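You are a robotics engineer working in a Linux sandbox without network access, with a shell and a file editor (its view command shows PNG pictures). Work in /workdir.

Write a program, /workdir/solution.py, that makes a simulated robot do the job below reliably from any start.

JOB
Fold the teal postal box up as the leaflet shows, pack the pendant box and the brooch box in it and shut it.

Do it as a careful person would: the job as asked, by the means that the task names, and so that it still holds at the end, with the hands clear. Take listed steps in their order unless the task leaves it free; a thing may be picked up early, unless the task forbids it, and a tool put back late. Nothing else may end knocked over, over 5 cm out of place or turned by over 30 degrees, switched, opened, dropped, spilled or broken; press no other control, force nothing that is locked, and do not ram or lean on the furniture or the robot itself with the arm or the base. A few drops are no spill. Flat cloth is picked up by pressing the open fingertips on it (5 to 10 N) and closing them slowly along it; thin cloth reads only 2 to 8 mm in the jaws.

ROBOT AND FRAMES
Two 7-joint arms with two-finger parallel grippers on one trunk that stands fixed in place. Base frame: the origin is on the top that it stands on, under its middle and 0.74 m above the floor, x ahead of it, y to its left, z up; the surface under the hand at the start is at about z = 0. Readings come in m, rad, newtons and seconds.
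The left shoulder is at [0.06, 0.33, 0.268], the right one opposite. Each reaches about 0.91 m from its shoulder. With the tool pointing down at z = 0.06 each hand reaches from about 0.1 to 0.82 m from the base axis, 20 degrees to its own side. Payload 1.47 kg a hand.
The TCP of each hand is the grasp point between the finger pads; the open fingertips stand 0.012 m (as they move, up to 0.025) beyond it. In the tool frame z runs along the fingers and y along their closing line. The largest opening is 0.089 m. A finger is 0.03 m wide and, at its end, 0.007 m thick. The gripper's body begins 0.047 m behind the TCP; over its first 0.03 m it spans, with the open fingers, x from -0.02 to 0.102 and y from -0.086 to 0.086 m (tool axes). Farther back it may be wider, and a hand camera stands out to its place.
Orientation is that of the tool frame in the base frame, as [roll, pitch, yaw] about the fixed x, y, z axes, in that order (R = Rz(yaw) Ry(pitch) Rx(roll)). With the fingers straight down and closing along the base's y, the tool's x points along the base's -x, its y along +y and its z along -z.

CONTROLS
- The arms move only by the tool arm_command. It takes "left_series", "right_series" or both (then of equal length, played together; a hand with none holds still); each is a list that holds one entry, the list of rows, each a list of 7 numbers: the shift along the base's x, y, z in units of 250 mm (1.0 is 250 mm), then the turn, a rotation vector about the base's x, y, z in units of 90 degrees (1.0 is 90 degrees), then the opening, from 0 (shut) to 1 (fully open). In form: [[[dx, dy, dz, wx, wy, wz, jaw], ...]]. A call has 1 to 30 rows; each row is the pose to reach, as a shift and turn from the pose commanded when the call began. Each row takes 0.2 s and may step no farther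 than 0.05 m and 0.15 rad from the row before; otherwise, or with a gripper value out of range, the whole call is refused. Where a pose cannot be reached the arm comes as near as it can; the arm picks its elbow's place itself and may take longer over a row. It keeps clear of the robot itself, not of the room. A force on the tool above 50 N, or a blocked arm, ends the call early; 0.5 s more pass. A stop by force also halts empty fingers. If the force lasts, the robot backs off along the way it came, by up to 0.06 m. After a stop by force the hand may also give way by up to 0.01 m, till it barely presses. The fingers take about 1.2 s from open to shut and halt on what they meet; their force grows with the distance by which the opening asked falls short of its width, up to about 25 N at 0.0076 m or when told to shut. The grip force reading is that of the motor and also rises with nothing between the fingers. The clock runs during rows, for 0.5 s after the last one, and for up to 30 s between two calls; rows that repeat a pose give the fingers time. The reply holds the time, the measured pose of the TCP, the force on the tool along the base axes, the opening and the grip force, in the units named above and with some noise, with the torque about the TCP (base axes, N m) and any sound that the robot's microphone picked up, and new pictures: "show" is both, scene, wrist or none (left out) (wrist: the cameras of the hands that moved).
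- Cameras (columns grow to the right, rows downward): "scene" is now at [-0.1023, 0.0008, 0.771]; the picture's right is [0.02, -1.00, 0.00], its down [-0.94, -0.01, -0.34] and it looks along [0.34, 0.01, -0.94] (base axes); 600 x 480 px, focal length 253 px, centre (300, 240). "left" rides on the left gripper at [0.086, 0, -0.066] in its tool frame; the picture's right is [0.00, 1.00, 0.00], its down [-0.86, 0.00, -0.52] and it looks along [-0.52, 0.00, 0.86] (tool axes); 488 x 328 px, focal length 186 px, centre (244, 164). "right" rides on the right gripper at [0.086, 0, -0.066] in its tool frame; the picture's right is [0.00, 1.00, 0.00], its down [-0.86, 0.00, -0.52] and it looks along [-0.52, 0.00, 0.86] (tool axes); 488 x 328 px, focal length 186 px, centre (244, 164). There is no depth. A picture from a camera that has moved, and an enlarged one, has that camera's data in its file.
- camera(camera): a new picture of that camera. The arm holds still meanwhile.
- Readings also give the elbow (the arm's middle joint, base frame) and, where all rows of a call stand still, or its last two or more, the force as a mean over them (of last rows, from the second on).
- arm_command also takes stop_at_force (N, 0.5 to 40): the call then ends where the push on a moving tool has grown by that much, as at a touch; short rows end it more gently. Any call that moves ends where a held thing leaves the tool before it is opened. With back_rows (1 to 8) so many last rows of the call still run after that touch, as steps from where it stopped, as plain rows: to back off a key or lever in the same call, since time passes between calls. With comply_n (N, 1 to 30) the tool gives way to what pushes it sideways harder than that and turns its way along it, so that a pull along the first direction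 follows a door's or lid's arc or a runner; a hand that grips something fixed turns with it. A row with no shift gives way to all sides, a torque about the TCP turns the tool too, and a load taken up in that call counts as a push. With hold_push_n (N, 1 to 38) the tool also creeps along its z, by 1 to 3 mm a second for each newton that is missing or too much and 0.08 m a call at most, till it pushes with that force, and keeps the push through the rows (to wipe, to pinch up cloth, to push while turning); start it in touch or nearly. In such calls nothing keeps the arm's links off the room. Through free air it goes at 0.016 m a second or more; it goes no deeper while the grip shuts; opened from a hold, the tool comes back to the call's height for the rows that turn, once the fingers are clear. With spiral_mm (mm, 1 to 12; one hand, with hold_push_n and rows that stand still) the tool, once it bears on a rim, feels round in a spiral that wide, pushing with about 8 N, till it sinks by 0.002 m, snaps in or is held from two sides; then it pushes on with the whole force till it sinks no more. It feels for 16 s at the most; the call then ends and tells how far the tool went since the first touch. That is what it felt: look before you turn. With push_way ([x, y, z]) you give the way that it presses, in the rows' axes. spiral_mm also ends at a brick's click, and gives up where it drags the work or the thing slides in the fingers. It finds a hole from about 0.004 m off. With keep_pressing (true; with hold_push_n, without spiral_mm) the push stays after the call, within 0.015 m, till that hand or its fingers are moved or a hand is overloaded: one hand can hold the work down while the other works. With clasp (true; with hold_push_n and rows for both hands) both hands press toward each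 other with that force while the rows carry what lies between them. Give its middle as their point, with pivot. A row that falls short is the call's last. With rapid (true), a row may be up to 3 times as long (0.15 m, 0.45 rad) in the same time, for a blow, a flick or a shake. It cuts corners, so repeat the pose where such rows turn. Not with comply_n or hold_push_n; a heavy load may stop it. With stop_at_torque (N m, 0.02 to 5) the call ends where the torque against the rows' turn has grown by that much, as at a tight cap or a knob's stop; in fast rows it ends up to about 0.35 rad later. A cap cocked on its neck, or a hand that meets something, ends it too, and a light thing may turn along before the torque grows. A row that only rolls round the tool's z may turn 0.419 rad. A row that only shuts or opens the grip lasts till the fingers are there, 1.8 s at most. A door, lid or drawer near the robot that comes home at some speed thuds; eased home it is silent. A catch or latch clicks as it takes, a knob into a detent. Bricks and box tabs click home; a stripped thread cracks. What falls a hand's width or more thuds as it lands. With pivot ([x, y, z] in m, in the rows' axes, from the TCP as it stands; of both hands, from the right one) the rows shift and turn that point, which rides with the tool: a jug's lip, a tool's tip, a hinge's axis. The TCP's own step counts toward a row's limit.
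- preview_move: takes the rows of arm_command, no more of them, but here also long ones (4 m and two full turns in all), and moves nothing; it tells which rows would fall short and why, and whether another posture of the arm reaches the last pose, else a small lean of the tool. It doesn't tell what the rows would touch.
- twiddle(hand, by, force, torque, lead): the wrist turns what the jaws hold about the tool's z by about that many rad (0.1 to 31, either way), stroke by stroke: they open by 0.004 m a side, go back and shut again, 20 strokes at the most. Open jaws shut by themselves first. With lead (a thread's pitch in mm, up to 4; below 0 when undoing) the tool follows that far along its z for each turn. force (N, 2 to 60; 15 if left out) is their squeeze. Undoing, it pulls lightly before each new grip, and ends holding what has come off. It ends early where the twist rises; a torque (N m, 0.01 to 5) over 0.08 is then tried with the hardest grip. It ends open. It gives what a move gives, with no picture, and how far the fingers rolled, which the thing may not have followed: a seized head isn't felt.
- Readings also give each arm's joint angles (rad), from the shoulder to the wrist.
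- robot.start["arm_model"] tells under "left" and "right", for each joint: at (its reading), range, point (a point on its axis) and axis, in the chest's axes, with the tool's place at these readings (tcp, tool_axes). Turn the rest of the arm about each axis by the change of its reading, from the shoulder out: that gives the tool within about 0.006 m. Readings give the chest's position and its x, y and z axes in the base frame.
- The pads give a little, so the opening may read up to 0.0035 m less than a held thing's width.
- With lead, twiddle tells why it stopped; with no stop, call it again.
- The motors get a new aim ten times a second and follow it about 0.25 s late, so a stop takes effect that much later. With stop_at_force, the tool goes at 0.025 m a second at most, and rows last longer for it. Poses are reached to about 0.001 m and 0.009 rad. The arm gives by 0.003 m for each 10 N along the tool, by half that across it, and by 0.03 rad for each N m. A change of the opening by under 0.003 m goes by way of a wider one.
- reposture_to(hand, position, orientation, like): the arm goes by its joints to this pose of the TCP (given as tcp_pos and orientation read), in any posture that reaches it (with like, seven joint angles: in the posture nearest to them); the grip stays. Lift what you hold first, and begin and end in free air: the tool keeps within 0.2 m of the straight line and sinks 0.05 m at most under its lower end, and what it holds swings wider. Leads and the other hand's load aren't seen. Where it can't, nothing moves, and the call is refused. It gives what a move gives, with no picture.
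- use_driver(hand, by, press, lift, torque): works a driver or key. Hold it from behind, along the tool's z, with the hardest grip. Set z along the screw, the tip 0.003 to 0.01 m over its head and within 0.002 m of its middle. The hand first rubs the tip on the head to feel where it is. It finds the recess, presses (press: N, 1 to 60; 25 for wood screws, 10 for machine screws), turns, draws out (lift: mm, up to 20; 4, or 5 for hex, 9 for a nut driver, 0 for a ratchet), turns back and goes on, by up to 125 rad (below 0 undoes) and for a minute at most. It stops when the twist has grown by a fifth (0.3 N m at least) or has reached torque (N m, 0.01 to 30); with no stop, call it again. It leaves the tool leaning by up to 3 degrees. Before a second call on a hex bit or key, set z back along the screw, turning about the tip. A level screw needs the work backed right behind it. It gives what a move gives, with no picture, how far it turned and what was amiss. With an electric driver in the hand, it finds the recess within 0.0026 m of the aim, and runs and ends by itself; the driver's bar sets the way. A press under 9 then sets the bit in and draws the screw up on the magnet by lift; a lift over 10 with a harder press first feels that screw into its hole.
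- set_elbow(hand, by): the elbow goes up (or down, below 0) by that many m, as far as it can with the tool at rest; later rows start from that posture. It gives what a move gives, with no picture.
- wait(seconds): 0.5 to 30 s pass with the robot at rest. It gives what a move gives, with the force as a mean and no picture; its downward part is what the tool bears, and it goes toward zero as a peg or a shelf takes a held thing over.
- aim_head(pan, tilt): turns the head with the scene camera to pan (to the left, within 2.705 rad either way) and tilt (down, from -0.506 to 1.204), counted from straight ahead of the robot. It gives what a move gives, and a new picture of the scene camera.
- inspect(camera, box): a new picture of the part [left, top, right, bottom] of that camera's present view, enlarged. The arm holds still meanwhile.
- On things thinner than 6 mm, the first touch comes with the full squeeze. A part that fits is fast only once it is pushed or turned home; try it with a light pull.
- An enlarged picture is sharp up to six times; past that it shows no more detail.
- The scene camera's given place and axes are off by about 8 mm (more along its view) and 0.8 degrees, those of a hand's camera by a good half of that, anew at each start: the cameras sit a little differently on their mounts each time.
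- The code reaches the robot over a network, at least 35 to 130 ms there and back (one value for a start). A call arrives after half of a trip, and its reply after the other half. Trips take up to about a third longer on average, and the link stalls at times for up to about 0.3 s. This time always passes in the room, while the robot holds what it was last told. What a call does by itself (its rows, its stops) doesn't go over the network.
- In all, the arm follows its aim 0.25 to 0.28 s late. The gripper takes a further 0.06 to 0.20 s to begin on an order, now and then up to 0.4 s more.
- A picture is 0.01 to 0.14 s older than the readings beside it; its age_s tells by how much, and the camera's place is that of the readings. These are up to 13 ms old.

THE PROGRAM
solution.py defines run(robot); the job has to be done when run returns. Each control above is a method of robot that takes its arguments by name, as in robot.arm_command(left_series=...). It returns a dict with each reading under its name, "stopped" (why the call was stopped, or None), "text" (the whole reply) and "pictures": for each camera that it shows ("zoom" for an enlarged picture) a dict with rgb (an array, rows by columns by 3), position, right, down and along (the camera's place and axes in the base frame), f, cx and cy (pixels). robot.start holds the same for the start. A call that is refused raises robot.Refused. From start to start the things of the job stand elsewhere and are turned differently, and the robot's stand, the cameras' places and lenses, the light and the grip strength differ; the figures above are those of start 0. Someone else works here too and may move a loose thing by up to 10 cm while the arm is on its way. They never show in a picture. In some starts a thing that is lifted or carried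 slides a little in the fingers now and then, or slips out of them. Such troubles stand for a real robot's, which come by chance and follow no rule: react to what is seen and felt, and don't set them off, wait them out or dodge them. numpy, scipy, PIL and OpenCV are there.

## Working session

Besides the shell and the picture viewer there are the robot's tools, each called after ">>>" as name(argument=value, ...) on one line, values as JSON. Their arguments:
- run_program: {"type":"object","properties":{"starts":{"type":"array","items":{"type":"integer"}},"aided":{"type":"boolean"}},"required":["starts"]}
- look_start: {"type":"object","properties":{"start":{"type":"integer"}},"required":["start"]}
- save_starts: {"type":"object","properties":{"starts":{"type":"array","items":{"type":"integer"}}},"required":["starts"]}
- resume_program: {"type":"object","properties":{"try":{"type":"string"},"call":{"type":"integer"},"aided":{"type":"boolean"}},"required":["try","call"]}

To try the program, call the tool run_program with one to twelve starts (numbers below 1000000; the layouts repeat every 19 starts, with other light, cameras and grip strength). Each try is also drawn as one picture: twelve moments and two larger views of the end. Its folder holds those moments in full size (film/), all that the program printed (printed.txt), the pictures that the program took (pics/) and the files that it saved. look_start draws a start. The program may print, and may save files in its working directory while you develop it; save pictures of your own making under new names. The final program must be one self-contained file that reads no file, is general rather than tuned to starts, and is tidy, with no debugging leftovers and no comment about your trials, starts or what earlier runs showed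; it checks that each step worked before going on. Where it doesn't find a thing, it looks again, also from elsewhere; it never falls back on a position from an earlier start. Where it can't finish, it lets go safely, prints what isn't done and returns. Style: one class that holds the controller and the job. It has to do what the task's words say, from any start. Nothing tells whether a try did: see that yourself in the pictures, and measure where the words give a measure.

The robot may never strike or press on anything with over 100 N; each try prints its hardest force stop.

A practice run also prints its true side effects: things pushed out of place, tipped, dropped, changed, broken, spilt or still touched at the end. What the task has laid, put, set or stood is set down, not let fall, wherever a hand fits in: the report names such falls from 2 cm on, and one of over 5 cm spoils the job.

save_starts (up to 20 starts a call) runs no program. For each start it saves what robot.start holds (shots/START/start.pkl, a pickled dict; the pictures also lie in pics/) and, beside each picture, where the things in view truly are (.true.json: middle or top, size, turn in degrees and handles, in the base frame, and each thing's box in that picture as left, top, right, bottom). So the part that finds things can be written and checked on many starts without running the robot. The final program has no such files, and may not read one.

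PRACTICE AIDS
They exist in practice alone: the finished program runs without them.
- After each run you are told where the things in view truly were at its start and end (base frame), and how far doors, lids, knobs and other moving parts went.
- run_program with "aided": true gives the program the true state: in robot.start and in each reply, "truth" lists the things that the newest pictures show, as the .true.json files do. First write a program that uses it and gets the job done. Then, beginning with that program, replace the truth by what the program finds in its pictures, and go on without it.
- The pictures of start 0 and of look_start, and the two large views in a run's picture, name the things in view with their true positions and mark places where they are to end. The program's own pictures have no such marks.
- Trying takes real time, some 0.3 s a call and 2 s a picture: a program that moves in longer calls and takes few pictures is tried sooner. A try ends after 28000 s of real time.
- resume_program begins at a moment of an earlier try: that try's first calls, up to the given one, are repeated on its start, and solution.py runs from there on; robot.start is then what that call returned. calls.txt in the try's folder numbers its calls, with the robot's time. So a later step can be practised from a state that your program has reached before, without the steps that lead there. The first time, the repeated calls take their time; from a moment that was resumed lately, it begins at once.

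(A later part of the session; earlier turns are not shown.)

>>> run_program(starts=[14,17,18,0,1,3], aided=true)

```text
start 14: the program ran to its end; ended at 1131 s after 657 calls; force stops 0; side effects: none; picture: runs/072_start14/film.png
truly, at the start (base frame, m): teal postal box middle [0.236, 0.261, 0.002], turned -154.0 degrees; pendant box middle [0.492, 0.265, 0.009], turned 66.0 degrees; teal postal box inside top [0.237, 0.259, 0.003], turned -154.0 degrees; brooch box middle [0.118, -0.009, 0.009], turned -78.0 degrees; postal box leaflet middle [0.516, -0.048, 0.133], turned -140.0 degrees; teal postal box left lid wing middle [0.401, 0.151, 0.002], turned to 0.0 degrees (shut 90.0, open 0.0); teal postal box lid flap middle [0.345, 0.041, 0.002], turned to 0.0 degrees (shut 90.0, open 0.0); teal postal box lid middle [0.311, 0.11, 0.002], turned to -0.0 degrees (shut 90.0, open 0.0); teal postal box left back ear middle [0.372, 0.232, 0.002], turned to 0.0 degrees (shut 90.0, open 0.0); teal postal box left front ear middle [0.294, 0.389, 0.002], turned to -0.0 degrees (shut 90.0, open 0.0); teal postal box back wall middle [0.275, 0.183, 0.002], turned to -0.0 degrees (shut 90.0, open 0.0); teal postal box right lid wing middle [0.224, 0.064, 0.002], turned to 0.0 degrees (shut 90.0, open 0.0); teal postal box left side middle [0.334, 0.309, 0.002], turned to 0.0 degrees (shut 90.0, open 0.0); teal postal box inner wall middle [0.175, 0.384, 0.002], turned to -0.0 degrees (shut 90.0, open 0.0); teal postal box wall top middle [0.186, 0.361, 0.002], turned to -0.0 degrees (shut 90.0, open 0.0); teal postal box front wall middle [0.197, 0.338, 0.002], turned to -0.0 degrees (shut 90.0, open 0.0)
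truly, at the end (base frame, m): teal postal box middle [0.216, 0.239, 0.002], turned 159.0 degrees; teal postal box inside top [0.215, 0.237, 0.003], turned 159.0 degrees; teal postal box wall top middle [0.238, 0.296, 0.047], turned to 81.6 degrees (shut 90.0, open 0.0); teal postal box lid middle [0.213, 0.232, 0.045], turned to 94.5 degrees (shut 90.0, open 0.0); teal postal box left side middle [0.296, 0.207, 0.024], turned to 89.7 degrees (shut 90.0, open 0.0); teal postal box inner wall middle [0.237, 0.292, 0.025], turned to 97.4 degrees (shut 90.0, open 0.0); teal postal box front wall middle [0.239, 0.299, 0.024], turned to 89.4 degrees (shut 90.0, open 0.0); teal postal box back wall middle [0.192, 0.178, 0.024], turned to 87.3 degrees (shut 90.0, open 0.0); teal postal box right side middle [0.135, 0.271, 0.024], turned to 89.5 degrees (shut 90.0, open 0.0); postal box leaflet middle [0.516, -0.048, 0.133], turned -140.0 degrees
truly, parts that move: teal postal box left lid wing turns from 90 (shut) to 0 (open) degrees: 0 at the start, 0 to 169.8 on the way, 94.1 at the end; teal postal box lid flap turns from 90 (shut) to 0 (open) degrees: 0 at the start, 0 to 99.8 on the way, 85.1 at the end; teal postal box lid turns from 90 (shut) to 0 (open) degrees: -0 at the start, -0.4 to 94.5 on the way, 94.5 at the end; teal postal box left back ear turns from 90 (shut) to 0 (open) degrees: 0 at the start, -5 to 165.2 on the way, 89.4 at the end; teal postal box left front ear turns from 90 (shut) to 0 (open) degrees: -0 at the start, -5 to 168.2 on the way, 89.6 at the end; teal postal box back wall turns from 90 (shut) to 0 (open) degrees: -0 at the start, -0.2 to 90.6 on the way, 87.3 at the end; teal postal box right lid wing turns from 90 (shut) to 0 (open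) degrees: 0 at the start, 0 to 169.5 on the way, 93.7 at the end; teal postal box left side turns from 90 (shut) to 0 (open) degrees: 0 at the start, 0 to 136.9 on the way, 89.7 at the end
  setback: the inner wall does not roll over the ears
The postal box is folded, packed and shut.

start 17: the program ran to its end; ended at 1011 s after 588 calls; force stops 0; side effects: none; picture: runs/072_start17/film.png
truly, at the start (base frame, m): teal postal box middle [0.237, 0.085, 0.002], turned 86.0 degrees; pendant box middle [0.043, -0.206, 0.009], turned 168.0 degrees; teal postal box inside top [0.235, 0.085, 0.003], turned 86.0 degrees; brooch box middle [0.2, 0.361, 0.009], turned 67.0 degrees; teal postal box inner wall middle [0.375, 0.077, 0.002], turned to -0.0 degrees (shut 90.0, open 0.0); teal postal box wall top middle [0.349, 0.078, 0.002], turned to -0.0 degrees (shut 90.0, open 0.0); teal postal box left front ear middle [0.319, -0.029, 0.002], turned to -0.0 degrees (shut 90.0, open 0.0); teal postal box front wall middle [0.323, 0.08, 0.002], turned to -0.0 degrees (shut 90.0, open 0.0); teal postal box right front ear middle [0.333, 0.189, 0.002], turned to -0.0 degrees (shut 90.0, open 0.0); teal postal box left side middle [0.23, -0.024, 0.002], turned to 0.0 degrees (shut 90.0, open 0.0); teal postal box right side middle [0.244, 0.194, 0.002], turned to 0.0 degrees (shut 90.0, open 0.0)
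truly, at the end (base frame, m): teal postal box middle [0.288, 0.23, 0.002], turned 156.0 degrees; teal postal box inside top [0.287, 0.229, 0.003], turned 156.0 degrees; teal postal box wall top middle [0.312, 0.286, 0.047], turned to 82.7 degrees (shut 90.0, open 0.0); teal postal box lid middle [0.285, 0.224, 0.045], turned to 94.0 degrees (shut 90.0, open 0.0); teal postal box inner wall middle [0.311, 0.283, 0.025], turned to 96.3 degrees (shut 90.0, open 0.0); teal postal box front wall middle [0.314, 0.289, 0.024], turned to 89.4 degrees (shut 90.0, open 0.0); teal postal box left lid wing middle [0.36, 0.194, 0.028], turned to 93.9 degrees (shut 90.0, open 0.0); teal postal box left side middle [0.367, 0.196, 0.024], turned to 89.5 degrees (shut 90.0, open 0.0); teal postal box right side middle [0.208, 0.265, 0.024], turned to 89.4 degrees (shut 90.0, open 0.0); teal postal box back wall middle [0.262, 0.171, 0.024], turned to 87.3 degrees (shut 90.0, open 0.0)
truly, parts that move: teal postal box inner wall turns from 90 (shut) to 0 (open) degrees: -0 at the start, -0 to 108.2 on the way, 96.3 at the end; teal postal box wall top turns from 90 (shut) to 0 (open) degrees: -0 at the start, -0 to 98.4 on the way, 82.7 at the end; teal postal box left front ear turns from 90 (shut) to 0 (open) degrees: -0 at the start, -8.1 to 159.6 on the way, 89.6 at the end; teal postal box front wall turns from 90 (shut) to 0 (open) degrees: -0 at the start, -0 to 90.6 on the way, 89.4 at the end; teal postal box right front ear turns from 90 (shut) to 0 (open) degrees: -0 at the start, -9.5 to 159.3 on the way, 89.6 at the end; teal postal box left side turns from 90 (shut) to 0 (open) degrees: 0 at the start, 0 to 138.3 on the way, 89.5 at the end; teal postal box right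 side turns from 90 (shut) to 0 (open) degrees: 0 at the start, 0 to 139 on the way, 89.4 at the end; teal postal box right back ear turns from 90 (shut) to 0 (open) degrees: 0 at the start, -9.5 to 166.6 on the way, 89.4 at the end
The postal box is folded, packed and shut.

start 18: the program ran to its end; ended at 977 s after 569 calls; force stops 0; side effects: none; picture: runs/072_start18/film.png
truly, at the start (base frame, m): teal postal box middle [0.188, -0.045, 0.002], turned 101.0 degrees; pendant box middle [0.24, -0.261, 0.009], turned -153.0 degrees; teal postal box inside top [0.186, -0.045, 0.003], turned 101.0 degrees; brooch box middle [0.301, 0.28, 0.009], turned 22.0 degrees; teal postal box left front ear middle [0.297, -0.135, 0.002], turned to -0.0 degrees (shut 90.0, open 0.0); teal postal box inner wall middle [0.324, -0.018, 0.002], turned to -0.0 degrees (shut 90.0, open 0.0); teal postal box right front ear middle [0.255, 0.079, 0.002], turned to -0.0 degrees (shut 90.0, open 0.0); teal postal box wall top middle [0.299, -0.023, 0.002], turned to -0.0 degrees (shut 90.0, open 0.0); teal postal box front wall middle [0.273, -0.028, 0.002], turned to -0.0 degrees (shut 90.0, open 0.0); teal postal box left side middle [0.209, -0.152, 0.002], turned to 0.0 degrees (shut 90.0, open 0.0); teal postal box right side middle [0.167, 0.062, 0.002], turned to 0.0 degrees (shut 90.0, open 0.0); teal postal box left back ear middle [0.125, -0.169, 0.002], turned to 0.0 degrees (shut 90.0, open 0.0); teal postal box back wall middle [0.103, -0.062, 0.002], turned to -0.0 degrees (shut 90.0, open 0.0); teal postal box right back ear middle [0.082, 0.045, 0.002], turned to 0.0 degrees (shut 90.0, open 0.0)
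truly, at the end (base frame, m): teal postal box middle [0.268, -0.073, 0.002], turned 11.0 degrees; teal postal box inside top [0.268, -0.071, 0.003], turned 11.0 degrees; teal postal box wall top middle [0.28, -0.133, 0.047], turned to 84.6 degrees (shut 90.0, open 0.0); teal postal box front wall middle [0.28, -0.136, 0.024], turned to 89.4 degrees (shut 90.0, open 0.0); teal postal box inner wall middle [0.279, -0.129, 0.025], turned to 94.5 degrees (shut 90.0, open 0.0); teal postal box lid flap middle [0.278, -0.125, 0.024], turned to 85.0 degrees (shut 90.0, open 0.0); teal postal box lid middle [0.267, -0.066, 0.045], turned to 94.6 degrees (shut 90.0, open 0.0); teal postal box right lid wing middle [0.347, -0.053, 0.028], turned to 94.4 degrees (shut 90.0, open 0.0); teal postal box right side middle [0.353, -0.057, 0.024], turned to 89.7 degrees (shut 90.0, open 0.0); teal postal box left side middle [0.183, -0.089, 0.024], turned to 89.5 degrees (shut 90.0, open 0.0); teal postal box right back ear middle [0.317, -0.002, 0.024], turned to 89.4 degrees (shut 90.0, open 0.0); teal postal box back wall middle [0.256, -0.009, 0.024], turned to 87.3 degrees (shut 90.0, open 0.0)
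truly, parts that move: teal postal box left front ear turns from 90 (shut) to 0 (open) degrees: -0 at the start, -9.9 to 158.4 on the way, 89.6 at the end; teal postal box inner wall turns from 90 (shut) to 0 (open) degrees: -0 at the start, -0 to 108.7 on the way, 94.5 at the end; teal postal box right front ear turns from 90 (shut) to 0 (open) degrees: -0 at the start, -7.7 to 157.7 on the way, 89.6 at the end; teal postal box wall top turns from 90 (shut) to 0 (open) degrees: -0 at the start, -0 to 105.1 on the way, 84.6 at the end; teal postal box front wall turns from 90 (shut) to 0 (open) degrees: -0 at the start, -0 to 90.6 on the way, 89.4 at the end; teal postal box left side turns from 90 (shut) to 0 (open) degrees: 0 at the start, 0 to 139.2 on the way, 89.5 at the end; teal postal box right side turns from 90 (shut) to 0 (open) degrees: 0 at the start, 0 to 138.1 on the way, 89.7 at the end; teal postal box left back ear turns from 90 (shut) to 0 (open) degrees: 0 at the start, -9.9 to 166.1 on the way, 89.4 at the end
The postal box is folded, packed and shut.

start 0: the program ran to its end; ended at 1335 s after 799 calls; force stops 1, the hardest at 59 N; side effects: none; picture: runs/072_start0/film.png
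truly, at the start (base frame, m): teal postal box middle [0.156, -0.037, 0.002], turned -78.0 degrees; pendant box middle [0.247, 0.327, 0.009], turned -158.0 degrees; teal postal box inside top [0.158, -0.037, 0.003], turned -78.0 degrees; brooch box middle [0.206, -0.262, 0.009], turned -75.0 degrees; postal box leaflet middle [0.544, 0.011, 0.133], turned -98.0 degrees; teal postal box lid flap middle [0.396, 0.016, 0.002], turned to 0.0 degrees (shut 90.0, open 0.0); teal postal box left lid wing middle [0.302, 0.096, 0.002], turned to 0.0 degrees (shut 90.0, open 0.0); teal postal box right lid wing middle [0.345, -0.097, 0.002], turned to 0.0 degrees (shut 90.0, open 0.0); teal postal box lid middle [0.321, -0.001, 0.002], turned to -0.0 degrees (shut 90.0, open 0.0); teal postal box right back ear middle [0.264, -0.125, 0.002], turned to 0.0 degrees (shut 90.0, open 0.0); teal postal box left back ear middle [0.217, 0.088, 0.002], turned to 0.0 degrees (shut 90.0, open 0.0); teal postal box back wall middle [0.241, -0.019, 0.002], turned to -0.0 degrees (shut 90.0, open 0.0); teal postal box right side middle [0.18, -0.144, 0.002], turned to 0.0 degrees (shut 90.0, open 0.0); teal postal box left side middle [0.133, 0.069, 0.002], turned to 0.0 degrees (shut 90.0, open 0.0); teal postal box right front ear middle [0.093, -0.163, 0.002], turned to -0.0 degrees (shut 90.0, open 0.0)
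truly, at the end (base frame, m): teal postal box middle [0.281, 0.093, 0.002], turned 171.0 degrees; teal postal box inside top [0.28, 0.091, 0.003], turned 171.0 degrees; teal postal box wall top middle [0.29, 0.153, 0.047], turned to 82.4 degrees (shut 90.0, open 0.0); teal postal box front wall middle [0.29, 0.157, 0.024], turned to 89.4 degrees (shut 90.0, open 0.0); teal postal box inner wall middle [0.289, 0.15, 0.025], turned to 96.6 degrees (shut 90.0, open 0.0); teal postal box lid middle [0.28, 0.086, 0.045], turned to 94.6 degrees (shut 90.0, open 0.0); teal postal box left lid wing middle [0.36, 0.076, 0.028], turned to 94.5 degrees (shut 90.0, open 0.0); teal postal box left side middle [0.366, 0.08, 0.024], turned to 89.6 degrees (shut 90.0, open 0.0); teal postal box right side middle [0.195, 0.106, 0.024], turned to 89.7 degrees (shut 90.0, open 0.0); teal postal box back wall middle [0.271, 0.029, 0.024], turned to 87.3 degrees (shut 90.0, open 0.0); postal box leaflet middle [0.544, 0.011, 0.133], turned -98.0 degrees
truly, parts that move: teal postal box lid flap turns from 90 (shut) to 0 (open) degrees: 0 at the start, 0 to 99.9 on the way, 85 at the end; teal postal box left lid wing turns from 90 (shut) to 0 (open) degrees: 0 at the start, 0 to 170.5 on the way, 94.5 at the end; teal postal box right lid wing turns from 90 (shut) to 0 (open) degrees: 0 at the start, 0 to 171.4 on the way, 94.6 at the end; teal postal box lid turns from 90 (shut) to 0 (open) degrees: -0 at the start, -0.3 to 94.7 on the way, 94.6 at the end; teal postal box right back ear turns from 90 (shut) to 0 (open) degrees: 0 at the start, -9.7 to 166.9 on the way, 89.4 at the end; teal postal box left back ear turns from 90 (shut) to 0 (open) degrees: 0 at the start, -5.1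 to 165.5 on the way, 89.4 at the end; teal postal box back wall turns from 90 (shut) to 0 (open) degrees: -0 at the start, -0.2 to 90.6 on the way, 87.3 at the end; teal postal box right side turns from 90 (shut) to 0 (open) degrees: 0 at the start, -0.1 to 139.1 on the way, 89.7 at the end
e robot's body; short by 0.
  setback: the left hand was stopped: out of reach, approached as far as the arm can: row 4 (row 4: the arm would meet the robot's body; short by 0.005 m and 0.0 rad)
   STOP 76 out of reach, approached as far as the arm can: row 4 (row 4: the arm  [0.4, -0.7, 0.6] [0.3, -0.3, 0.4]
   ! 76 left hand out of reach, approached as far as the arm can: row 4 (row 4: the arm would meet the robot's body; short by 0.
  setback: the left hand was stopped: out of reach, approached as far as the arm can: row 4 (row 4: the arm would meet the robot's body; short by 0.004 m and 0.0 rad)
   STOP 90 out of reach, approached as far as the arm can: row 3 (row 3: the arm  [0.1, 1.5, 0.0] [-0.8, 0.4, 0.3]
   ! 90 left hand out of reach, approached as far as the arm can: row 3 (row 3: the arm would meet the robot's body; short by 0.
   STOP 102 out of reach, approached as far as the arm can: row 4 (row 4: the arm  [-0.8, 0.1, 0.1] [-0.4, -0.1, -1.2]
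   ! 102 left hand out of reach, approached as far as the arm can: row 4 (row 4: the arm would meet the robot's body; short by 0.
   STOP 121 stopped in row 3 (left hand): the force on the tool passed its limit a [0.1, -0.6, 2.1] [0.3, 1.0, -0.7]
  setback: the left hand was stopped: stopped in row 3 (left hand): the force on the tool passed its limit at 59 N (the readings are from after the stop); the commanded pose is now the measured one
  setback: the inner wall does not roll over the ears
   STOP 628 out of reach, approached as far as the arm can: row 4 (row 4: the arm  [-0.2, -0.3, 0.4] [0.4, -1.0, -0.6]
   ! 628 left hand out of reach, approached as far as the arm can: row 4 (row 4: the arm would meet the robot's body; short by 0.
   STOP 652 out of reach, approached as far as the arm can: row 3 (row 3: the arm  [0.9, 0.5, 0.0] [-0.4, 0.5, 0.4]
   ! 652 left hand out of reach, approached as far as the arm can: row 3 (row 3: the arm would meet the robot's body; short by 0.
   STOP 682 out of reach, approached as far as the arm can: row 4 (row 4: the arm  [0.6, 0.2, 0.3] [0.3, 0.3, 0.3]
   ! 682 left hand out of reach, approached as far as the arm can: row 4 (row 4: the arm would meet the robot's body; short by 0.
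   STOP 703 out of reach, approached as far as the arm can: row 4 (row 4: the arm  [-0.1, -0.3, 1.1] [-1.0, 0.4, 0.2]
   ! 703 left hand out of reach, approached as far as the arm can: row 4 (row 4: the arm would meet the robot's body; short by 0.
The postal box is folded, packed and shut.

start 1: the program ran to its end; ended at 1032 s after 593 calls; force stops 0; side effects: none; picture: runs/072_start1/film.png
truly, at the start (base frame, m): teal postal box middle [0.222, 0.034, 0.002], turned 86.0 degrees; pendant box middle [0.046, -0.183, 0.009], turned -55.0 degrees; teal postal box inside top [0.22, 0.034, 0.003], turned 86.0 degrees; brooch box middle [0.26, 0.249, 0.009], turned 34.0 degrees; teal postal box left front ear middle [0.304, -0.081, 0.002], turned to -0.0 degrees (shut 90.0, open 0.0); teal postal box inner wall middle [0.36, 0.024, 0.002], turned to -0.0 degrees (shut 90.0, open 0.0); teal postal box wall top middle [0.334, 0.026, 0.002], turned to -0.0 degrees (shut 90.0, open 0.0); teal postal box right front ear middle [0.318, 0.137, 0.002], turned to -0.0 degrees (shut 90.0, open 0.0); teal postal box front wall middle [0.308, 0.028, 0.002], turned to -0.0 degrees (shut 90.0, open 0.0); teal postal box left side middle [0.214, -0.075, 0.002], turned to 0.0 degrees (shut 90.0, open 0.0); teal postal box right side middle [0.229, 0.143, 0.002], turned to 0.0 degrees (shut 90.0, open 0.0); teal postal box left back ear middle [0.129, -0.069, 0.002], turned to 0.0 degrees (shut 90.0, open 0.0); teal postal box back wall middle [0.135, 0.04, 0.002], turned to -0.0 degrees (shut 90.0, open 0.0); teal postal box right back ear middle [0.143, 0.148, 0.002], turned to 0.0 degrees (shut 90.0, open 0.0)
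truly, at the end (base frame, m): teal postal box inside top [0.299, 0.179, 0.003], turned 167.0 degrees; teal postal box wall top middle [0.313, 0.24, 0.047], turned to 82.8 degrees (shut 90.0, open 0.0); teal postal box lid middle [0.298, 0.174, 0.044], turned to 94.7 degrees (shut 90.0, open 0.0); teal postal box inner wall middle [0.312, 0.237, 0.025], turned to 96.2 degrees (shut 90.0, open 0.0); teal postal box front wall middle [0.314, 0.244, 0.024], turned to 89.4 degrees (shut 90.0, open 0.0); teal postal box left lid wing middle [0.377, 0.158, 0.028], turned to 94.5 degrees (shut 90.0, open 0.0); teal postal box left side middle [0.384, 0.161, 0.024], turned to 89.6 degrees (shut 90.0, open 0.0); teal postal box right side middle [0.215, 0.2, 0.024], turned to 89.6 degrees (shut 90.0, open 0.0); teal postal box back wall middle [0.285, 0.117, 0.024], turned to 87.3 degrees (shut 90.0, open 0.0)
truly, parts that move: teal postal box left front ear turns from 90 (shut) to 0 (open) degrees: -0 at the start, -8.1 to 158.7 on the way, 89.6 at the end; teal postal box inner wall turns from 90 (shut) to 0 (open) degrees: -0 at the start, -0 to 109.4 on the way, 96.2 at the end; teal postal box wall top turns from 90 (shut) to 0 (open) degrees: -0 at the start, -0 to 106.4 on the way, 82.8 at the end; teal postal box right front ear turns from 90 (shut) to 0 (open) degrees: -0 at the start, -9.7 to 158.6 on the way, 89.6 at the end; teal postal box front wall turns from 90 (shut) to 0 (open) degrees: -0 at the start, -0 to 90.6 on the way, 89.4 at the end; teal postal box left side turns from 90 (shut) to 0 (open) degrees: 0 at the start, 0 to 138.3 on the way, 89.6 at the end; teal postal box right side turns from 90 (shut) to 0 (open) degrees: 0 at the start, 0 to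 139.1 on the way, 89.6 at the end; teal postal box left back ear turns from 90 (shut) to 0 (open) degrees: 0 at the start, -8 to 168.3 on the way, 89.4 at the end
The postal box is folded, packed and shut.

start 3: the program ran to its end; ended at 1178 s after 647 calls; force stops 0; side effects: none; picture: runs/072_start3/film.png
truly, at the start (base frame, m): teal postal box middle [0.236, 0.256, 0.002], turned -149.0 degrees; pendant box middle [0.47, 0.318, 0.009], turned 102.0 degrees; teal postal box inside top [0.236, 0.255, 0.003], turned -149.0 degrees; brooch box middle [0.077, 0.084, 0.009], turned 82.0 degrees; postal box leaflet middle [0.498, -0.056, 0.133], turned -149.0 degrees; teal postal box lid flap middle [0.36, 0.045, 0.002], turned to 0.0 degrees (shut 90.0, open 0.0); teal postal box lid middle [0.321, 0.111, 0.002], turned to -0.0 degrees (shut 90.0, open 0.0); teal postal box left lid wing middle [0.407, 0.159, 0.002], turned to 0.0 degrees (shut 90.0, open 0.0); teal postal box right lid wing middle [0.238, 0.059, 0.002], turned to 0.0 degrees (shut 90.0, open 0.0); teal postal box back wall middle [0.28, 0.181, 0.002], turned to -0.0 degrees (shut 90.0, open 0.0); teal postal box left back ear middle [0.373, 0.237, 0.002], turned to 0.0 degrees (shut 90.0, open 0.0); teal postal box right back ear middle [0.186, 0.126, 0.002], turned to 0.0 degrees (shut 90.0, open 0.0); teal postal box left front ear middle [0.284, 0.388, 0.002], turned to -0.0 degrees (shut 90.0, open 0.0); teal postal box left side middle [0.33, 0.312, 0.002], turned to 0.0 degrees (shut 90.0, open 0.0); teal postal box right side middle [0.142, 0.201, 0.002], turned to 0.0 degrees (shut 90.0, open 0.0); teal postal box inner wall middle [0.165, 0.375, 0.002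], turned to -0.0 degrees (shut 90.0, open 0.0)
truly, at the end (base frame, m): teal postal box lid middle [0.428, 0.266, 0.045], turned to 94.5 degrees (shut 90.0, open 0.0); teal postal box back wall middle [0.383, 0.302, 0.024], turned to 87.3 degrees (shut 90.0, open 0.0); teal postal box left side middle [0.38, 0.194, 0.024], turned to 89.5 degrees (shut 90.0, open 0.0); teal postal box wall top middle [0.482, 0.224, 0.047], turned to 81.5 degrees (shut 90.0, open 0.0); teal postal box right lid wing middle [0.481, 0.328, 0.028], turned to 93.5 degrees (shut 90.0, open 0.0); teal postal box inner wall middle [0.479, 0.226, 0.025], turned to 97.5 degrees (shut 90.0, open 0.0); teal postal box right side middle [0.488, 0.33, 0.024], turned to 89.6 degrees (shut 90.0, open 0.0); teal postal box front wall middle [0.484, 0.222, 0.024], turned to 89.4 degrees (shut 90.0, open 0.0); postal box leaflet middle [0.498, -0.056, 0.133], turned -149.0 degrees
truly, parts that move: teal postal box lid flap turns from 90 (shut) to 0 (open) degrees: 0 at the start, 0 to 98.8 on the way, 85.1 at the end; teal postal box lid turns from 90 (shut) to 0 (open) degrees: -0 at the start, -0.2 to 94.6 on the way, 94.5 at the end; teal postal box left lid wing turns from 90 (shut) to 0 (open) degrees: 0 at the start, 0 to 170.4 on the way, 93.9 at the end; teal postal box right lid wing turns from 90 (shut) to 0 (open) degrees: 0 at the start, 0 to 169.6 on the way, 93.5 at the end; teal postal box back wall turns from 90 (shut) to 0 (open) degrees: -0 at the start, -0.2 to 90.6 on the way, 87.3 at the end; teal postal box left back ear turns from 90 (shut) to 0 (open) degrees: 0 at the start, -7.2 to 168.2 on the way, 89.4 at the end; teal postal box right back ear turns from 90 (shut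) to 0 (open) degrees: 0 at the start, -6.1 to 164.7 on the way, 89.4 at the end; teal postal box left front ear turns from 90 (shut) to 0 (open) degrees: -0 at the start, -7.3 to 159.9 on the way, 89.6 at the end
   STOP 62 out of reach, approached as far as the arm can: row 1 (row 1: the arm  [-0.3, 0.2, 0.6] [-0.3, -0.1, -0.8]
   ! 62 right hand out of reach, approached as far as the arm can: row 1 (row 1: the arm would meet the other arm; short by 0.00
  setback: the right hand was stopped: out of reach, approached as far as the arm can: row 1 (row 1: the arm would meet the other arm; short by 0.008 m and 0.0 rad)
  setback: no hand can take the brooch box where it is to go
  setback: no hand can take the brooch box where it is to go
The postal box is folded, packed and shut.
```

```bash
cd /workdir && mkdir -p old/src_072 && cp src/*.py old/src_072/ && wc -l src/*.py && ls runs | tail -30
```

```text
   245 src/a_head.py
    39 src/b_class.py
   160 src/c_arms.py
    61 src/d_shape.py
   328 src/e_vision.py
   187 src/f_motion.py
   132 src/g_plan.py
   403 src/h_tasks.py
   376 src/i_job.py
    81 src/z_dev.py
  2012 total
064_start1
064_start2
064_start3
064_start4
064_start5
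064_start6
065_start18
066_start18
067_start2
067_start4
067_start6
067_start7
067_start8
067_start9
068_start6
069_start18
070_start10
070_start11
070_start2
070_start9
071_start12
071_start13
071_start14
071_start16
072_start0
072_start1
072_start14
072_start17
072_start18
072_start3
```

```bash
cd /workdir && cat src/a_head.py src/b_class.py src/c_arms.py
```

```text
"""Fold the teal postal box, pack the pendant box and the brooch box in it and shut it.

Lengths are in mm and angles in degrees; only joint angles are in rad. The box frame has its
origin under the middle of the box's floor, with u to the right, v toward the lid and z up. A
pose on the table is (x, y, yaw). A way point gives the middle between the fingertips, the
tool's axes and the opening.
"""
import itertools
import re
from collections import Counter, namedtuple
from functools import partial

import cv2
import numpy as np
from scipy import ndimage, optimize, sparse
from scipy.sparse.csgraph import dijkstra
from scipy.spatial import cKDTree
from scipy.spatial.transform import Rotation

HANDS = ('left', 'right')
OTHER = {'left': 'right', 'right': 'left'}
SIDE = {'left': -1, 'right': 1}
OPEN = 89.0
UP = np.array([0.0, 0.0, 1.0])

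TABLE = (1200, 800)
LEAFLET = (420, 193, 265, 134)  # width, depth, height, run of the sloping sheet
ITEMS = {'pendant box': (52, 78, 18), 'brooch box': (50, 50, 18)}
CARD = 3.0
MAST_SLANT = -0.275
SHYNESS = 10  # the robot refuses to swing an arm closer than this to the other
SLOTS = -20  # a hand that presses on the floor ahead of this v may catch in the tabs' slots
BOX = 'postal box'
STYLES = ((0, 0), (0.7, 0), (-0.7, 0))

# Grips on a small box, the best first: the lean, whether lengthwise, and how far off its middle
GRIPS = ((0, 0, 0), (0, 1, 0), (25, 0, 0), (25, 1, 5), (25, 0, 18), (40, 0, 10), (40, 1, 5))
BEARINGS = np.arange(0, 360, 45)

# The creases that the inner wall's tabs hold fast
LOCKED = {'front wall': 89.5, 'wall top': 83, 'inner wall': 96.5,
          **{f'{name} {part}': 89.5 for name in SIDE for part in ('side', 'front ear')}}

Way = namedtuple('Way', 'tip axes opening')
Panel = namedtuple('Panel', 'parent hinge outward outline')
Solid = namedtuple('Solid', 'planes cut edges rim points')
View = namedtuple('View', 'camera position axes f centre shape colours hidden')
Option = namedtuple('Option', 'hold path act')
Task = namedtuple('Task', 'name options shapes done')
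Fit = namedtuple('Fit', 'quality pose shape')
Errand = namedtuple('Errand', 'score hand posture balls grip width poses heights')
Plan = namedtuple('Plan', 'option hand postures balls')


def cos(angle):
    return np.cos(np.radians(angle))


def sin(angle):
    return np.sin(np.radians(angle))


def ray(angle):
    return np.stack([cos(angle), sin(angle)], -1)


def turn(vector):
    """The rotation matrix of a rotation vector in degrees."""
    return Rotation.from_rotvec(np.radians(vector)).as_matrix()


def turn_between(first, second):
    """The rotation vector, in degrees, that takes the first axes to the second."""
    return np.degrees(Rotation.from_matrix(second @ np.swapaxes(first, -1, -2)).as_rotvec())


def spin(yaw):
    return turn(np.multiply.outer(yaw, UP))


def wrap(angle, period=360):
    return (angle + period / 2) % period - period / 2


def tool(camera, toward=0, lean=0):
    """Tool axes: fingers down, the hand camera at a bearing, the top leaning toward another."""
    return turn(lean * np.r_[ray(toward + 90), 0]) @ spin(camera) @ np.diag([1.0, -1.0, -1.0])


def way(point, axes, opening, corner=(0, 0)):
    """The way point that puts a corner (tool x, y) of the fingertips' plane on a point."""
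    return Way(np.asarray(point, float) - axes[:, :2] @ corner, axes, opening)


def touching(point, normal, axes, opening):
    """The way point at which the fingertips touch a face at a point."""
    corners = np.array([(x, y * (opening / 2 + 6.5)) for x in (-15, 15) for y in (-1, 1)])
    heights = corners @ (normal @ axes[:, :2])
    weights = np.exp((heights.min() - heights) / 0.3)
    return way(point, axes, opening, weights @ corners / weights.sum())


def raised(point, height):
    return point._replace(tip=point.tip * [1, 1, 0] + height * UP)


def lifted(point, height):
    return point._replace(tip=point.tip + np.multiply.outer(height, UP))


def place(points, pose):
    """Points of a thing in the base frame, for one pose or an array of them."""
    pose = np.asarray(pose, float)
    return points @ np.swapaxes(spin(pose[..., 2]), -1, -2) + (pose * [1, 1, 0])[..., None, :]


def local(points, pose):
    return (points - [pose[0], pose[1], 0]) @ spin(pose[2])


def placed(point, pose):
    return Way(place(point.tip[None], pose)[..., 0, :], spin(pose[..., 2]) @ point.axes,
               point.opening)


def between(first, second, share):
    return Way(first.tip + share * (second.tip - first.tip),
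               turn(share * turn_between(first.axes, second.axes)) @ first.axes,
               first.opening + share * (second.opening - first.opening))


def spaced(path, step, swing):
    """A path with way points put in, so that none is over a step or a swing from the last."""
    points = [path[0]]
    for first, second in zip(path, path[1:]):
        count = int(max(np.linalg.norm(second.tip - first.tip) / step,
                        np.linalg.norm(turn_between(first.axes, second.axes)) / swing) - 1e-6) + 1
        points += [between(first, second, (i + 1) / count) for i in range(count)]
    return points


def pose_change(first, second):
    return np.concatenate([(second - first)[..., :2], wrap(second - first)[..., 2:]], -1)


def pose_distance(first, second):
    return np.linalg.norm(pose_change(first, second) * [1, 1, 3], axis=-1)


def finger_reach(opening):
    """How far the fingertips stand beyond the TCP; they swing on 55 mm links."""
    return np.sqrt(55 ** 2 - (opening / 2 - 9.035) ** 2) - 30.04


def block_distance(points, middle, half):
    beyond = np.abs(points - middle) - half
    return np.linalg.norm(np.maximum(beyond, 0), axis=-1) + np.minimum(beyond.max(-1), 0)


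def gap(first, second):
    """The least gap between two sets of balls (x, y, z, radius)."""
    first, second = np.float32(first), np.swapaxes(np.float32(second), -1, -2)
    squares = ((first[..., :3] ** 2).sum(-1, keepdims=True) - 2 * first[..., :3] @ second[..., :3, :]
               + (second[..., :3, :] ** 2).sum(-2, keepdims=True))
    return ((np.sqrt(np.abs(squares)) - second[..., 3:, :]).min(-1) - first[..., 3]).min(-1)


def thinned(points, cell):
    """One of the points from each cell of a grid, the outermost."""
    points = points[np.argsort(-np.linalg.norm(points, axis=1))]
    return points[np.sort(np.unique(points // cell, axis=0, return_index=True)[1])]


def as_balls(points):
    return np.concatenate([points, np.zeros_like(points[..., :1])], -1)


def blank():
    """The panels of the flat blank, each with the crease that joins it to its parent."""
    def mirrored(half):
        return half + [(-u, v) for u, v in half[::-1]]

    panels = {
        'floor': Panel(None, (0, 64), 270, mirrored([(86.5, -64), (86.5, 64)])),
        'front wall': Panel('floor', (0, -64), 270, mirrored([(87.5, -64), (87.5, -109.2)])),
        'wall top': Panel('front wall', (0, -109.2), 270,
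                          mirrored([(86, -109.2), (86, -115.7)])),
        'inner wall': Panel('wall top', (0, -115.7), 270,
                            mirrored([(83.5, -115.7), (81, -158.5)])),
        'back wall': Panel('floor', (0, 64), 90, mirrored([(86, 64), (86, 109.3)])),
        'lid': Panel('back wall', (0, 109.3), 90, mirrored([(82, 109.3), (82, 227)])),
        'flap': Panel('lid', (0, 227), 90, mirrored([(76, 227), (65.5, 264)]))}
    for name, s in SIDE.items():
        side, outward = f'{name} side', 90 - 90 * s
        panels[side] = Panel('floor', (86.5 * s, 0), outward, [
            (u * s, v) for u, v in [(86.5, -61), (131, -61), (131, 61), (86.5, 61)]])
        for ear, t, tip in (('front', -1, 119), ('back', 1, 113)):
            panels[f'{name} {ear} ear'] = Panel(side, (109 * s, 61 * t), 180 - 90 * t, [
                (u * s, v * t) for u, v in
                [(89.5, 61), (129.5, 61), (129.5, tip - 20), (120.5, tip), (89.5, tip)]])
        panels[f'{name} wing'] = Panel('lid', (82 * s, 181), outward, [
            (u * s, v) for u, v in
            [(82, 115), (94, 120), (104, 130), (118.5, 156), (118.5, 206), (82, 220)]])
    return panels


def solid(outline, height, creases=()):
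    """A convex prism: its planes, which of them show cut card, and samples of its shape."""
    corners = np.array(outline, float)
    planes, cut, edges, rim = [(0, 0, 1, height), (0, 0, -1, 0)], [False, False], [], []
    for first, second in zip(corners, np.roll(corners, -1, 0)):
        length = np.linalg.norm(second - first)
        along = (second - first) / length
        normal = np.array([along[1], -along[0]])
        normal *= np.sign(normal @ (first - corners.mean(0)))
        planes.append((*normal, 0, normal @ first))
        cut.append(bool(creases) and not any(
            np.abs((np.array([first, second]) - hinge) @ ray(outward)).max() < 0.1
            for hinge, outward in creases))
        count = int(length / 4) + 1
        edges += [(*(first + along * length * (i + 0.5) / count), z, *along, 0)
                  for i in range(count) for z in (0, height)]
        rim += [(*point, height)
                for point in np.linspace(first, second, int(length / 40) + 1, endpoint=False)]
    low, high = corners.min(0), corners.max(0)
    grid = np.array(list(itertools.product(
        *(np.linspace(a + 1, b - 1, int((b - a) / 18) + 2) for a, b in zip(low, high)), [height])))
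    planes = np.array(planes, float)
    inside = (grid @ planes[:, :3].T <= planes[:, 3]).all(1)
    return Solid(planes, np.array(cut), np.array(edges), np.array(rim), grid[inside])


PANELS = blank()
SOLIDS = {name: solid(panel.outline, CARD, [(other.hinge, other.outward)
                                            for other in PANELS.values()
                                            if other is panel or other.parent == name])
          for name, panel in PANELS.items()}
SOLIDS.update({name: solid([(a / 2, b / 2), (-a / 2, b / 2), (-a / 2, -b / 2), (a / 2, -b / 2)], c)
               for name, (a, b, c) in ITEMS.items()})


class Setback(Exception):
    """A step didn't go as planned."""


class BoxFolder:
    """The controller of both arms, and the job."""

    def __init__(self, robot):
        self.robot = robot
        self.reading = robot.start
        self.arms = {hand: self.read_arm(hand) for hand in HANDS}
        self.aim = {hand: self.measured(hand) for hand in HANDS}
        self.mounts = {camera: np.zeros(6) for camera in ('scene', *HANDS)}
        self.greys = {camera: (np.zeros(2), 120) for camera in self.mounts}
        self.table = np.array([100.0, 0.0, 90.0])
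        self.edge_heights = np.zeros(4)
        self.leaflet = None
        self.poses = dict.fromkeys([BOX, *ITEMS])
        self.folds = dict.fromkeys([*PANELS, 'reared'], 0.0)
        self.barred = {hand: [] for hand in HANDS}
        self.bad_places = []
        self.tries = Counter()
        self.stops = {hand: self.free_postures(hand) for hand in HANDS}

    @property
    def pose(self):
        return self.poses[BOX]

    def joints(self, hand):
        return np.array([self.reading[f'{hand}_joint angles']])

    def measured(self, hand):
        axes = Rotation.from_euler('xyz', self.reading[f'{hand}_orientation']).as_matrix()
        opening = np.clip(self.reading[f'{hand}_gripper_width'] * 1000, 0, OPEN)
        tcp = np.array(self.reading[f'{hand}_tcp_pos']) * 1000
        return Way(tcp + axes[:, 2] * finger_reach(opening), axes, opening)

    def tip(self, hand):
        return local(self.measured(hand).tip, self.pose)

    def force(self, hand):
        return self.reading[f'{hand}_force'] @ spin(self.pose[2])

    # Arms and clearances

    def read_arm(self, hand):
        model, chest = self.robot.start['arm_model'][hand], self.robot.start['chest position']
        points = (np.array(model['point']) + chest) * 1000
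        axes = np.array(model['axis'])
        axes /= np.linalg.norm(axes, axis=1, keepdims=True)
        twists = np.zeros((7, 4, 4))
        twists[:, :3, :3] = np.cross(np.eye(3), axes[:, None])
        twists[:, :3, 3] = np.cross(points, axes)
        end = np.eye(4)
        end[:3, :3] = Rotation.from_matrix(np.transpose(model['tool_axes'])).as_matrix()
        end[:3, 3] = (np.array(model['tcp']) + chest) * 1000
        return {'points': points, 'axes': axes, 'twists': twists, 'end': end,
                'at': np.array(model['at']), 'range': np.array(model['range'])}

    def links(self, hand, joints):
        """Points and directions of the joints' axes, the TCP and the tool's axes."""
        arm, frame, points, axes = self.arms[hand], np.eye(4), [], []
        for i, twist in enumerate(arm['twists']):
            angle = (joints[:, i] - arm['at'][i])[:, None, None]
            frame = frame @ (np.eye(4) + np.sin(angle) * twist
                             + (1 - np.cos(angle)) * (twist @ twist))
            points.append(frame[:, :3, :3] @ arm['points'][i] + frame[:, :3, 3])
            axes.append(frame[:, :3, :3] @ arm['axes'][i])
        frame = frame @ arm['end']
        return np.stack(points, 1), np.stack(axes, 1), frame[:, :3, 3], frame[:, :3, :3]

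    def follow(self, hand, joints, point, rounds=3, free=np.ones(7)):
        """Joint angles at a way point, by least joint motion, as the robot itself moves."""
        tcp = point.tip - point.axes[..., 2] * finger_reach(point.opening)
        for done in range(rounds + 1):
            points, axes, at, now = self.links(hand, joints)
            miss = np.c_[(tcp - at) / 1000, np.radians(turn_between(now, point.axes))]
            if done == rounds or np.abs(miss).max() < 3e-4:
                break
            rates = np.concatenate([np.cross(axes, at[:, None] - points) / 1000, axes], 2)
            rates *= free[:, None]
            square = np.swapaxes(rates, 1, 2) @ rates + 1e-5 * np.eye(6)
            step = (rates @ np.linalg.solve(square, miss[..., None]))[..., 0]
            joints = joints + step * np.minimum(1, 0.4 / np.abs(step).max(1, keepdims=True))
        return joints, np.abs(miss).max(1) < 4e-3

    def posture(self, hand, point, style=(0, 0)):
        """Joint angles at a way point; style is the elbow's swivel and the forearm's roll."""
        tip, axes = np.reshape(point.tip, (-1, 3)), np.reshape(point.axes, (-1, 3, 3))
        out = tip - 270 * axes[:, :, 2] - self.arms[hand]['points'][0]
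        bearing = np.arctan2(out[:, 1], out[:, 0])
        far = np.hypot(out[:, 0], out[:, 1])
        joints = np.zeros((len(tip), 7))
        joints[:, 0] = SIDE[hand] * bearing - style[0]
        joints[:, 1] = np.interp(far, (200, 700), (-0.4, 0.8))
        joints[:, 2], joints[:, 4] = style
        joints[:, 3] = np.interp(far, (200, 700), (2.9, 1.4))
        joints[:, 5] = np.interp(far, (200, 700), (0.6, 1.0))
        camera = np.arctan2(axes[:, 1, 0], axes[:, 0, 0])
        joints[:, 6] = SIDE[hand] * (bearing - camera) + style[1]
        joints, found = self.follow(hand, joints, Way(tip, axes, point.opening), 12,
                                    np.arange(7) != 2)
        joints[:, ::2] = wrap(joints[:, ::2], 2 * np.pi)
        return joints, found

    def joint_room(self, hand, joints):
        """What is left, in rad, before a joint limit, a stretched elbow or a barred posture."""
        low, high = self.arms[hand]['range'].T
        room = np.minimum(joints - low, high - joints)
        room[..., 3] = 2 * np.minimum(room[..., 3], joints[..., 3] - 0.82)
        return np.min([room.min(-1), *(np.abs(joints - barred).max(-1) - 0.15
                                       for barred in self.barred[hand])], 0)

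    @staticmethod
    def hand_balls(point):
        """Balls that fill the gripper; the first four are the fingers."""
        half, back = point.opening / 2, finger_reach(point.opening)
        balls = [(0, s * (half + 4), -z, 15) for z in (12, 34) for s in (-1, 1)]
        balls += [(0, s * (half + 24), -54, 18) for s in (-1, 1)]
        balls += [(0, s * (half / 2 + 32), -back - 55, 20) for s in (-1, 1)]
        balls += [(x, y, z - back, r) for x, y, z, r in (
            (1, -24, -73, 28), (1, 24, -73, 28), (1, -22, -102, 30), (1, 22, -102, 30),
            (0, 0, -132, 42), (0, 0, -172, 42), (0, 0, -212, 43), (0, 0, -254, 44),
            (-42, 0, -93, 21), (-42, 0, -110, 21), (88, 0, -83, 27), (54, 0, -108, 20))]
        balls = np.array(balls, float)
        middles = balls[:, :3] @ np.swapaxes(point.axes, -1, -2) + point.tip[..., None, :]
        return np.concatenate([middles, balls[:, 3:] + 0 * middles[..., :1]], -1)

    @staticmethod
    def arm_balls(hand, points, axes):
        """Seventeen balls that fill the arm; the first five are its foot and shoulder."""
        shoulder, upper, elbow, wrist = (points[:, i] for i in (1, 2, 3, 4))
        hump, along = -SIDE[hand] * axes, SIDE[hand] * axes[:, 4]
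        balls = [(shoulder - UP * z, r) for z, r in ((245, 62), (170, 52), (90, 54), (0, 58))]
        balls += [(shoulder - 85 * hump[:, 1], 56),
                  (0.7 * shoulder + 0.3 * upper - 75 * hump[:, 1], 58),
                  (0.5 * shoulder + 0.5 * upper - 25 * hump[:, 1], 58), (0.2 * shoulder + 0.8 * upper, 52),
                  (elbow, 56), (elbow + 75 * hump[:, 3], 60),
                  (wrist - 270 * along + 35 * hump[:, 3], 58)]
        balls += [(wrist - d * along, 46) for d in (210, 160, 110)]
        balls += [(wrist - 60 * along + 35 * hump[:, 5], 44), (wrist + 55 * hump[:, 5], 42),
                  (wrist, 42)]
        return np.stack([np.c_[middle, np.full(len(points), r)] for middle, r in balls], 1)

    def balls(self, hand, joints, opening):
        """Balls that fill an arm and its gripper, for each set of joint angles."""
        points, axes, tcp, now = self.links(hand, joints)
        point = Way(tcp + now[..., 2] * finger_reach(opening), now, opening)
        return np.concatenate([self.arm_balls(hand, points, axes), self.hand_balls(point)], 1)

    def balls_now(self, hand):
        return self.balls(hand, self.joints(hand), self.measured(hand).opening)[0]

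    def leaflet_distance(self, points):
        width, depth, height, run = LEAFLET
        a, b, z = np.moveaxis(local(points, self.leaflet), -1, 0)
        front = (z * run - b * height) / np.hypot(run, height)
        beyond = np.stack([np.abs(a) - width / 2, np.max([front, b - depth, z - height], 0)])
        return np.linalg.norm(np.maximum(beyond, 0), axis=0) + np.minimum(beyond.max(0), 0)

    def beyond_edges(self, points):
        """How far points lie beyond the table's four edges."""
        a, b, _ = np.moveaxis(local(points, self.table), -1, 0)
        return np.stack([a, b, -a, -b], -1) - np.tile(TABLE, 2) / 2

    def room(self, balls, ignore=()):
        """The gap between balls and the walls, the leaflet, the mast and the small boxes."""
        points = balls[..., :3]
        x, y, z = np.moveaxis(points, -1, 0)
        over_edges = np.maximum(-self.beyond_edges(points), z[..., None] - self.edge_heights)
        mast = np.min([np.hypot(x - MAST_SLANT * np.maximum(z - 120, 0), y) - 22,
                       np.maximum(np.hypot(x, y) - 52, z - 100),
                       block_distance(points, (-20, 0, 105), (92, 26, 17))], 0)
        flat = z + balls[..., 3] < CARD + 1  # flat card slides under the mast's foot
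        distances = [over_edges.min(-1) - 8, np.where(flat, np.inf, mast)]
        if self.leaflet is not None:
            distances.append(self.leaflet_distance(points) - 6)
        distances += [block_distance(local(points, self.poses[item]), 0, np.divide(size, (2, 2, 1)))
                      for item, size in ITEMS.items()
                      if item not in ignore and self.poses[item] is not None]
        return (np.min(distances, 0) - balls[..., 3]).min(-1)

    def foot(self, hand):
        return np.array([(*self.arms[hand]['points'][0, :2], z, r)
                         for z, r in ((5, 68), (60, 54), (120, 52), (180, 54), (268, 58))])

    def clearance(self, hand, balls, ignore=()):
        """The gap between an arm and all that stands still, but for the postal box."""
        wrist_down, above_fingers = balls[..., 14:, :], balls[..., 21:, :]
        foot = self.foot(OTHER[hand])
        return np.min([self.room(balls[..., 4:, :], ignore),
                       gap(wrist_down, balls[..., :7, :]) - 12,
                       gap(balls[..., 7:, :], foot) - 8, gap(above_fingers, foot) - 22,
                       (above_fingers[..., 2] - above_fingers[..., 3]).min(-1) + 15], 0)

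    def box_room(self, points, poses, ignore=()):
        """The gap between points of a box and all else, the table's rim included."""
        balls = as_balls(place(points, poses))
        lying = np.where(points[:, 2] < 8, -self.beyond_edges(balls[..., :3]).max(-1), np.inf)
        feet = np.r_[self.foot('left'), self.foot('right')]
        return np.min([self.room(balls, [*ignore, *self.contents()]), gap(balls, feet),
                       lying.min(-1)], 0)
```

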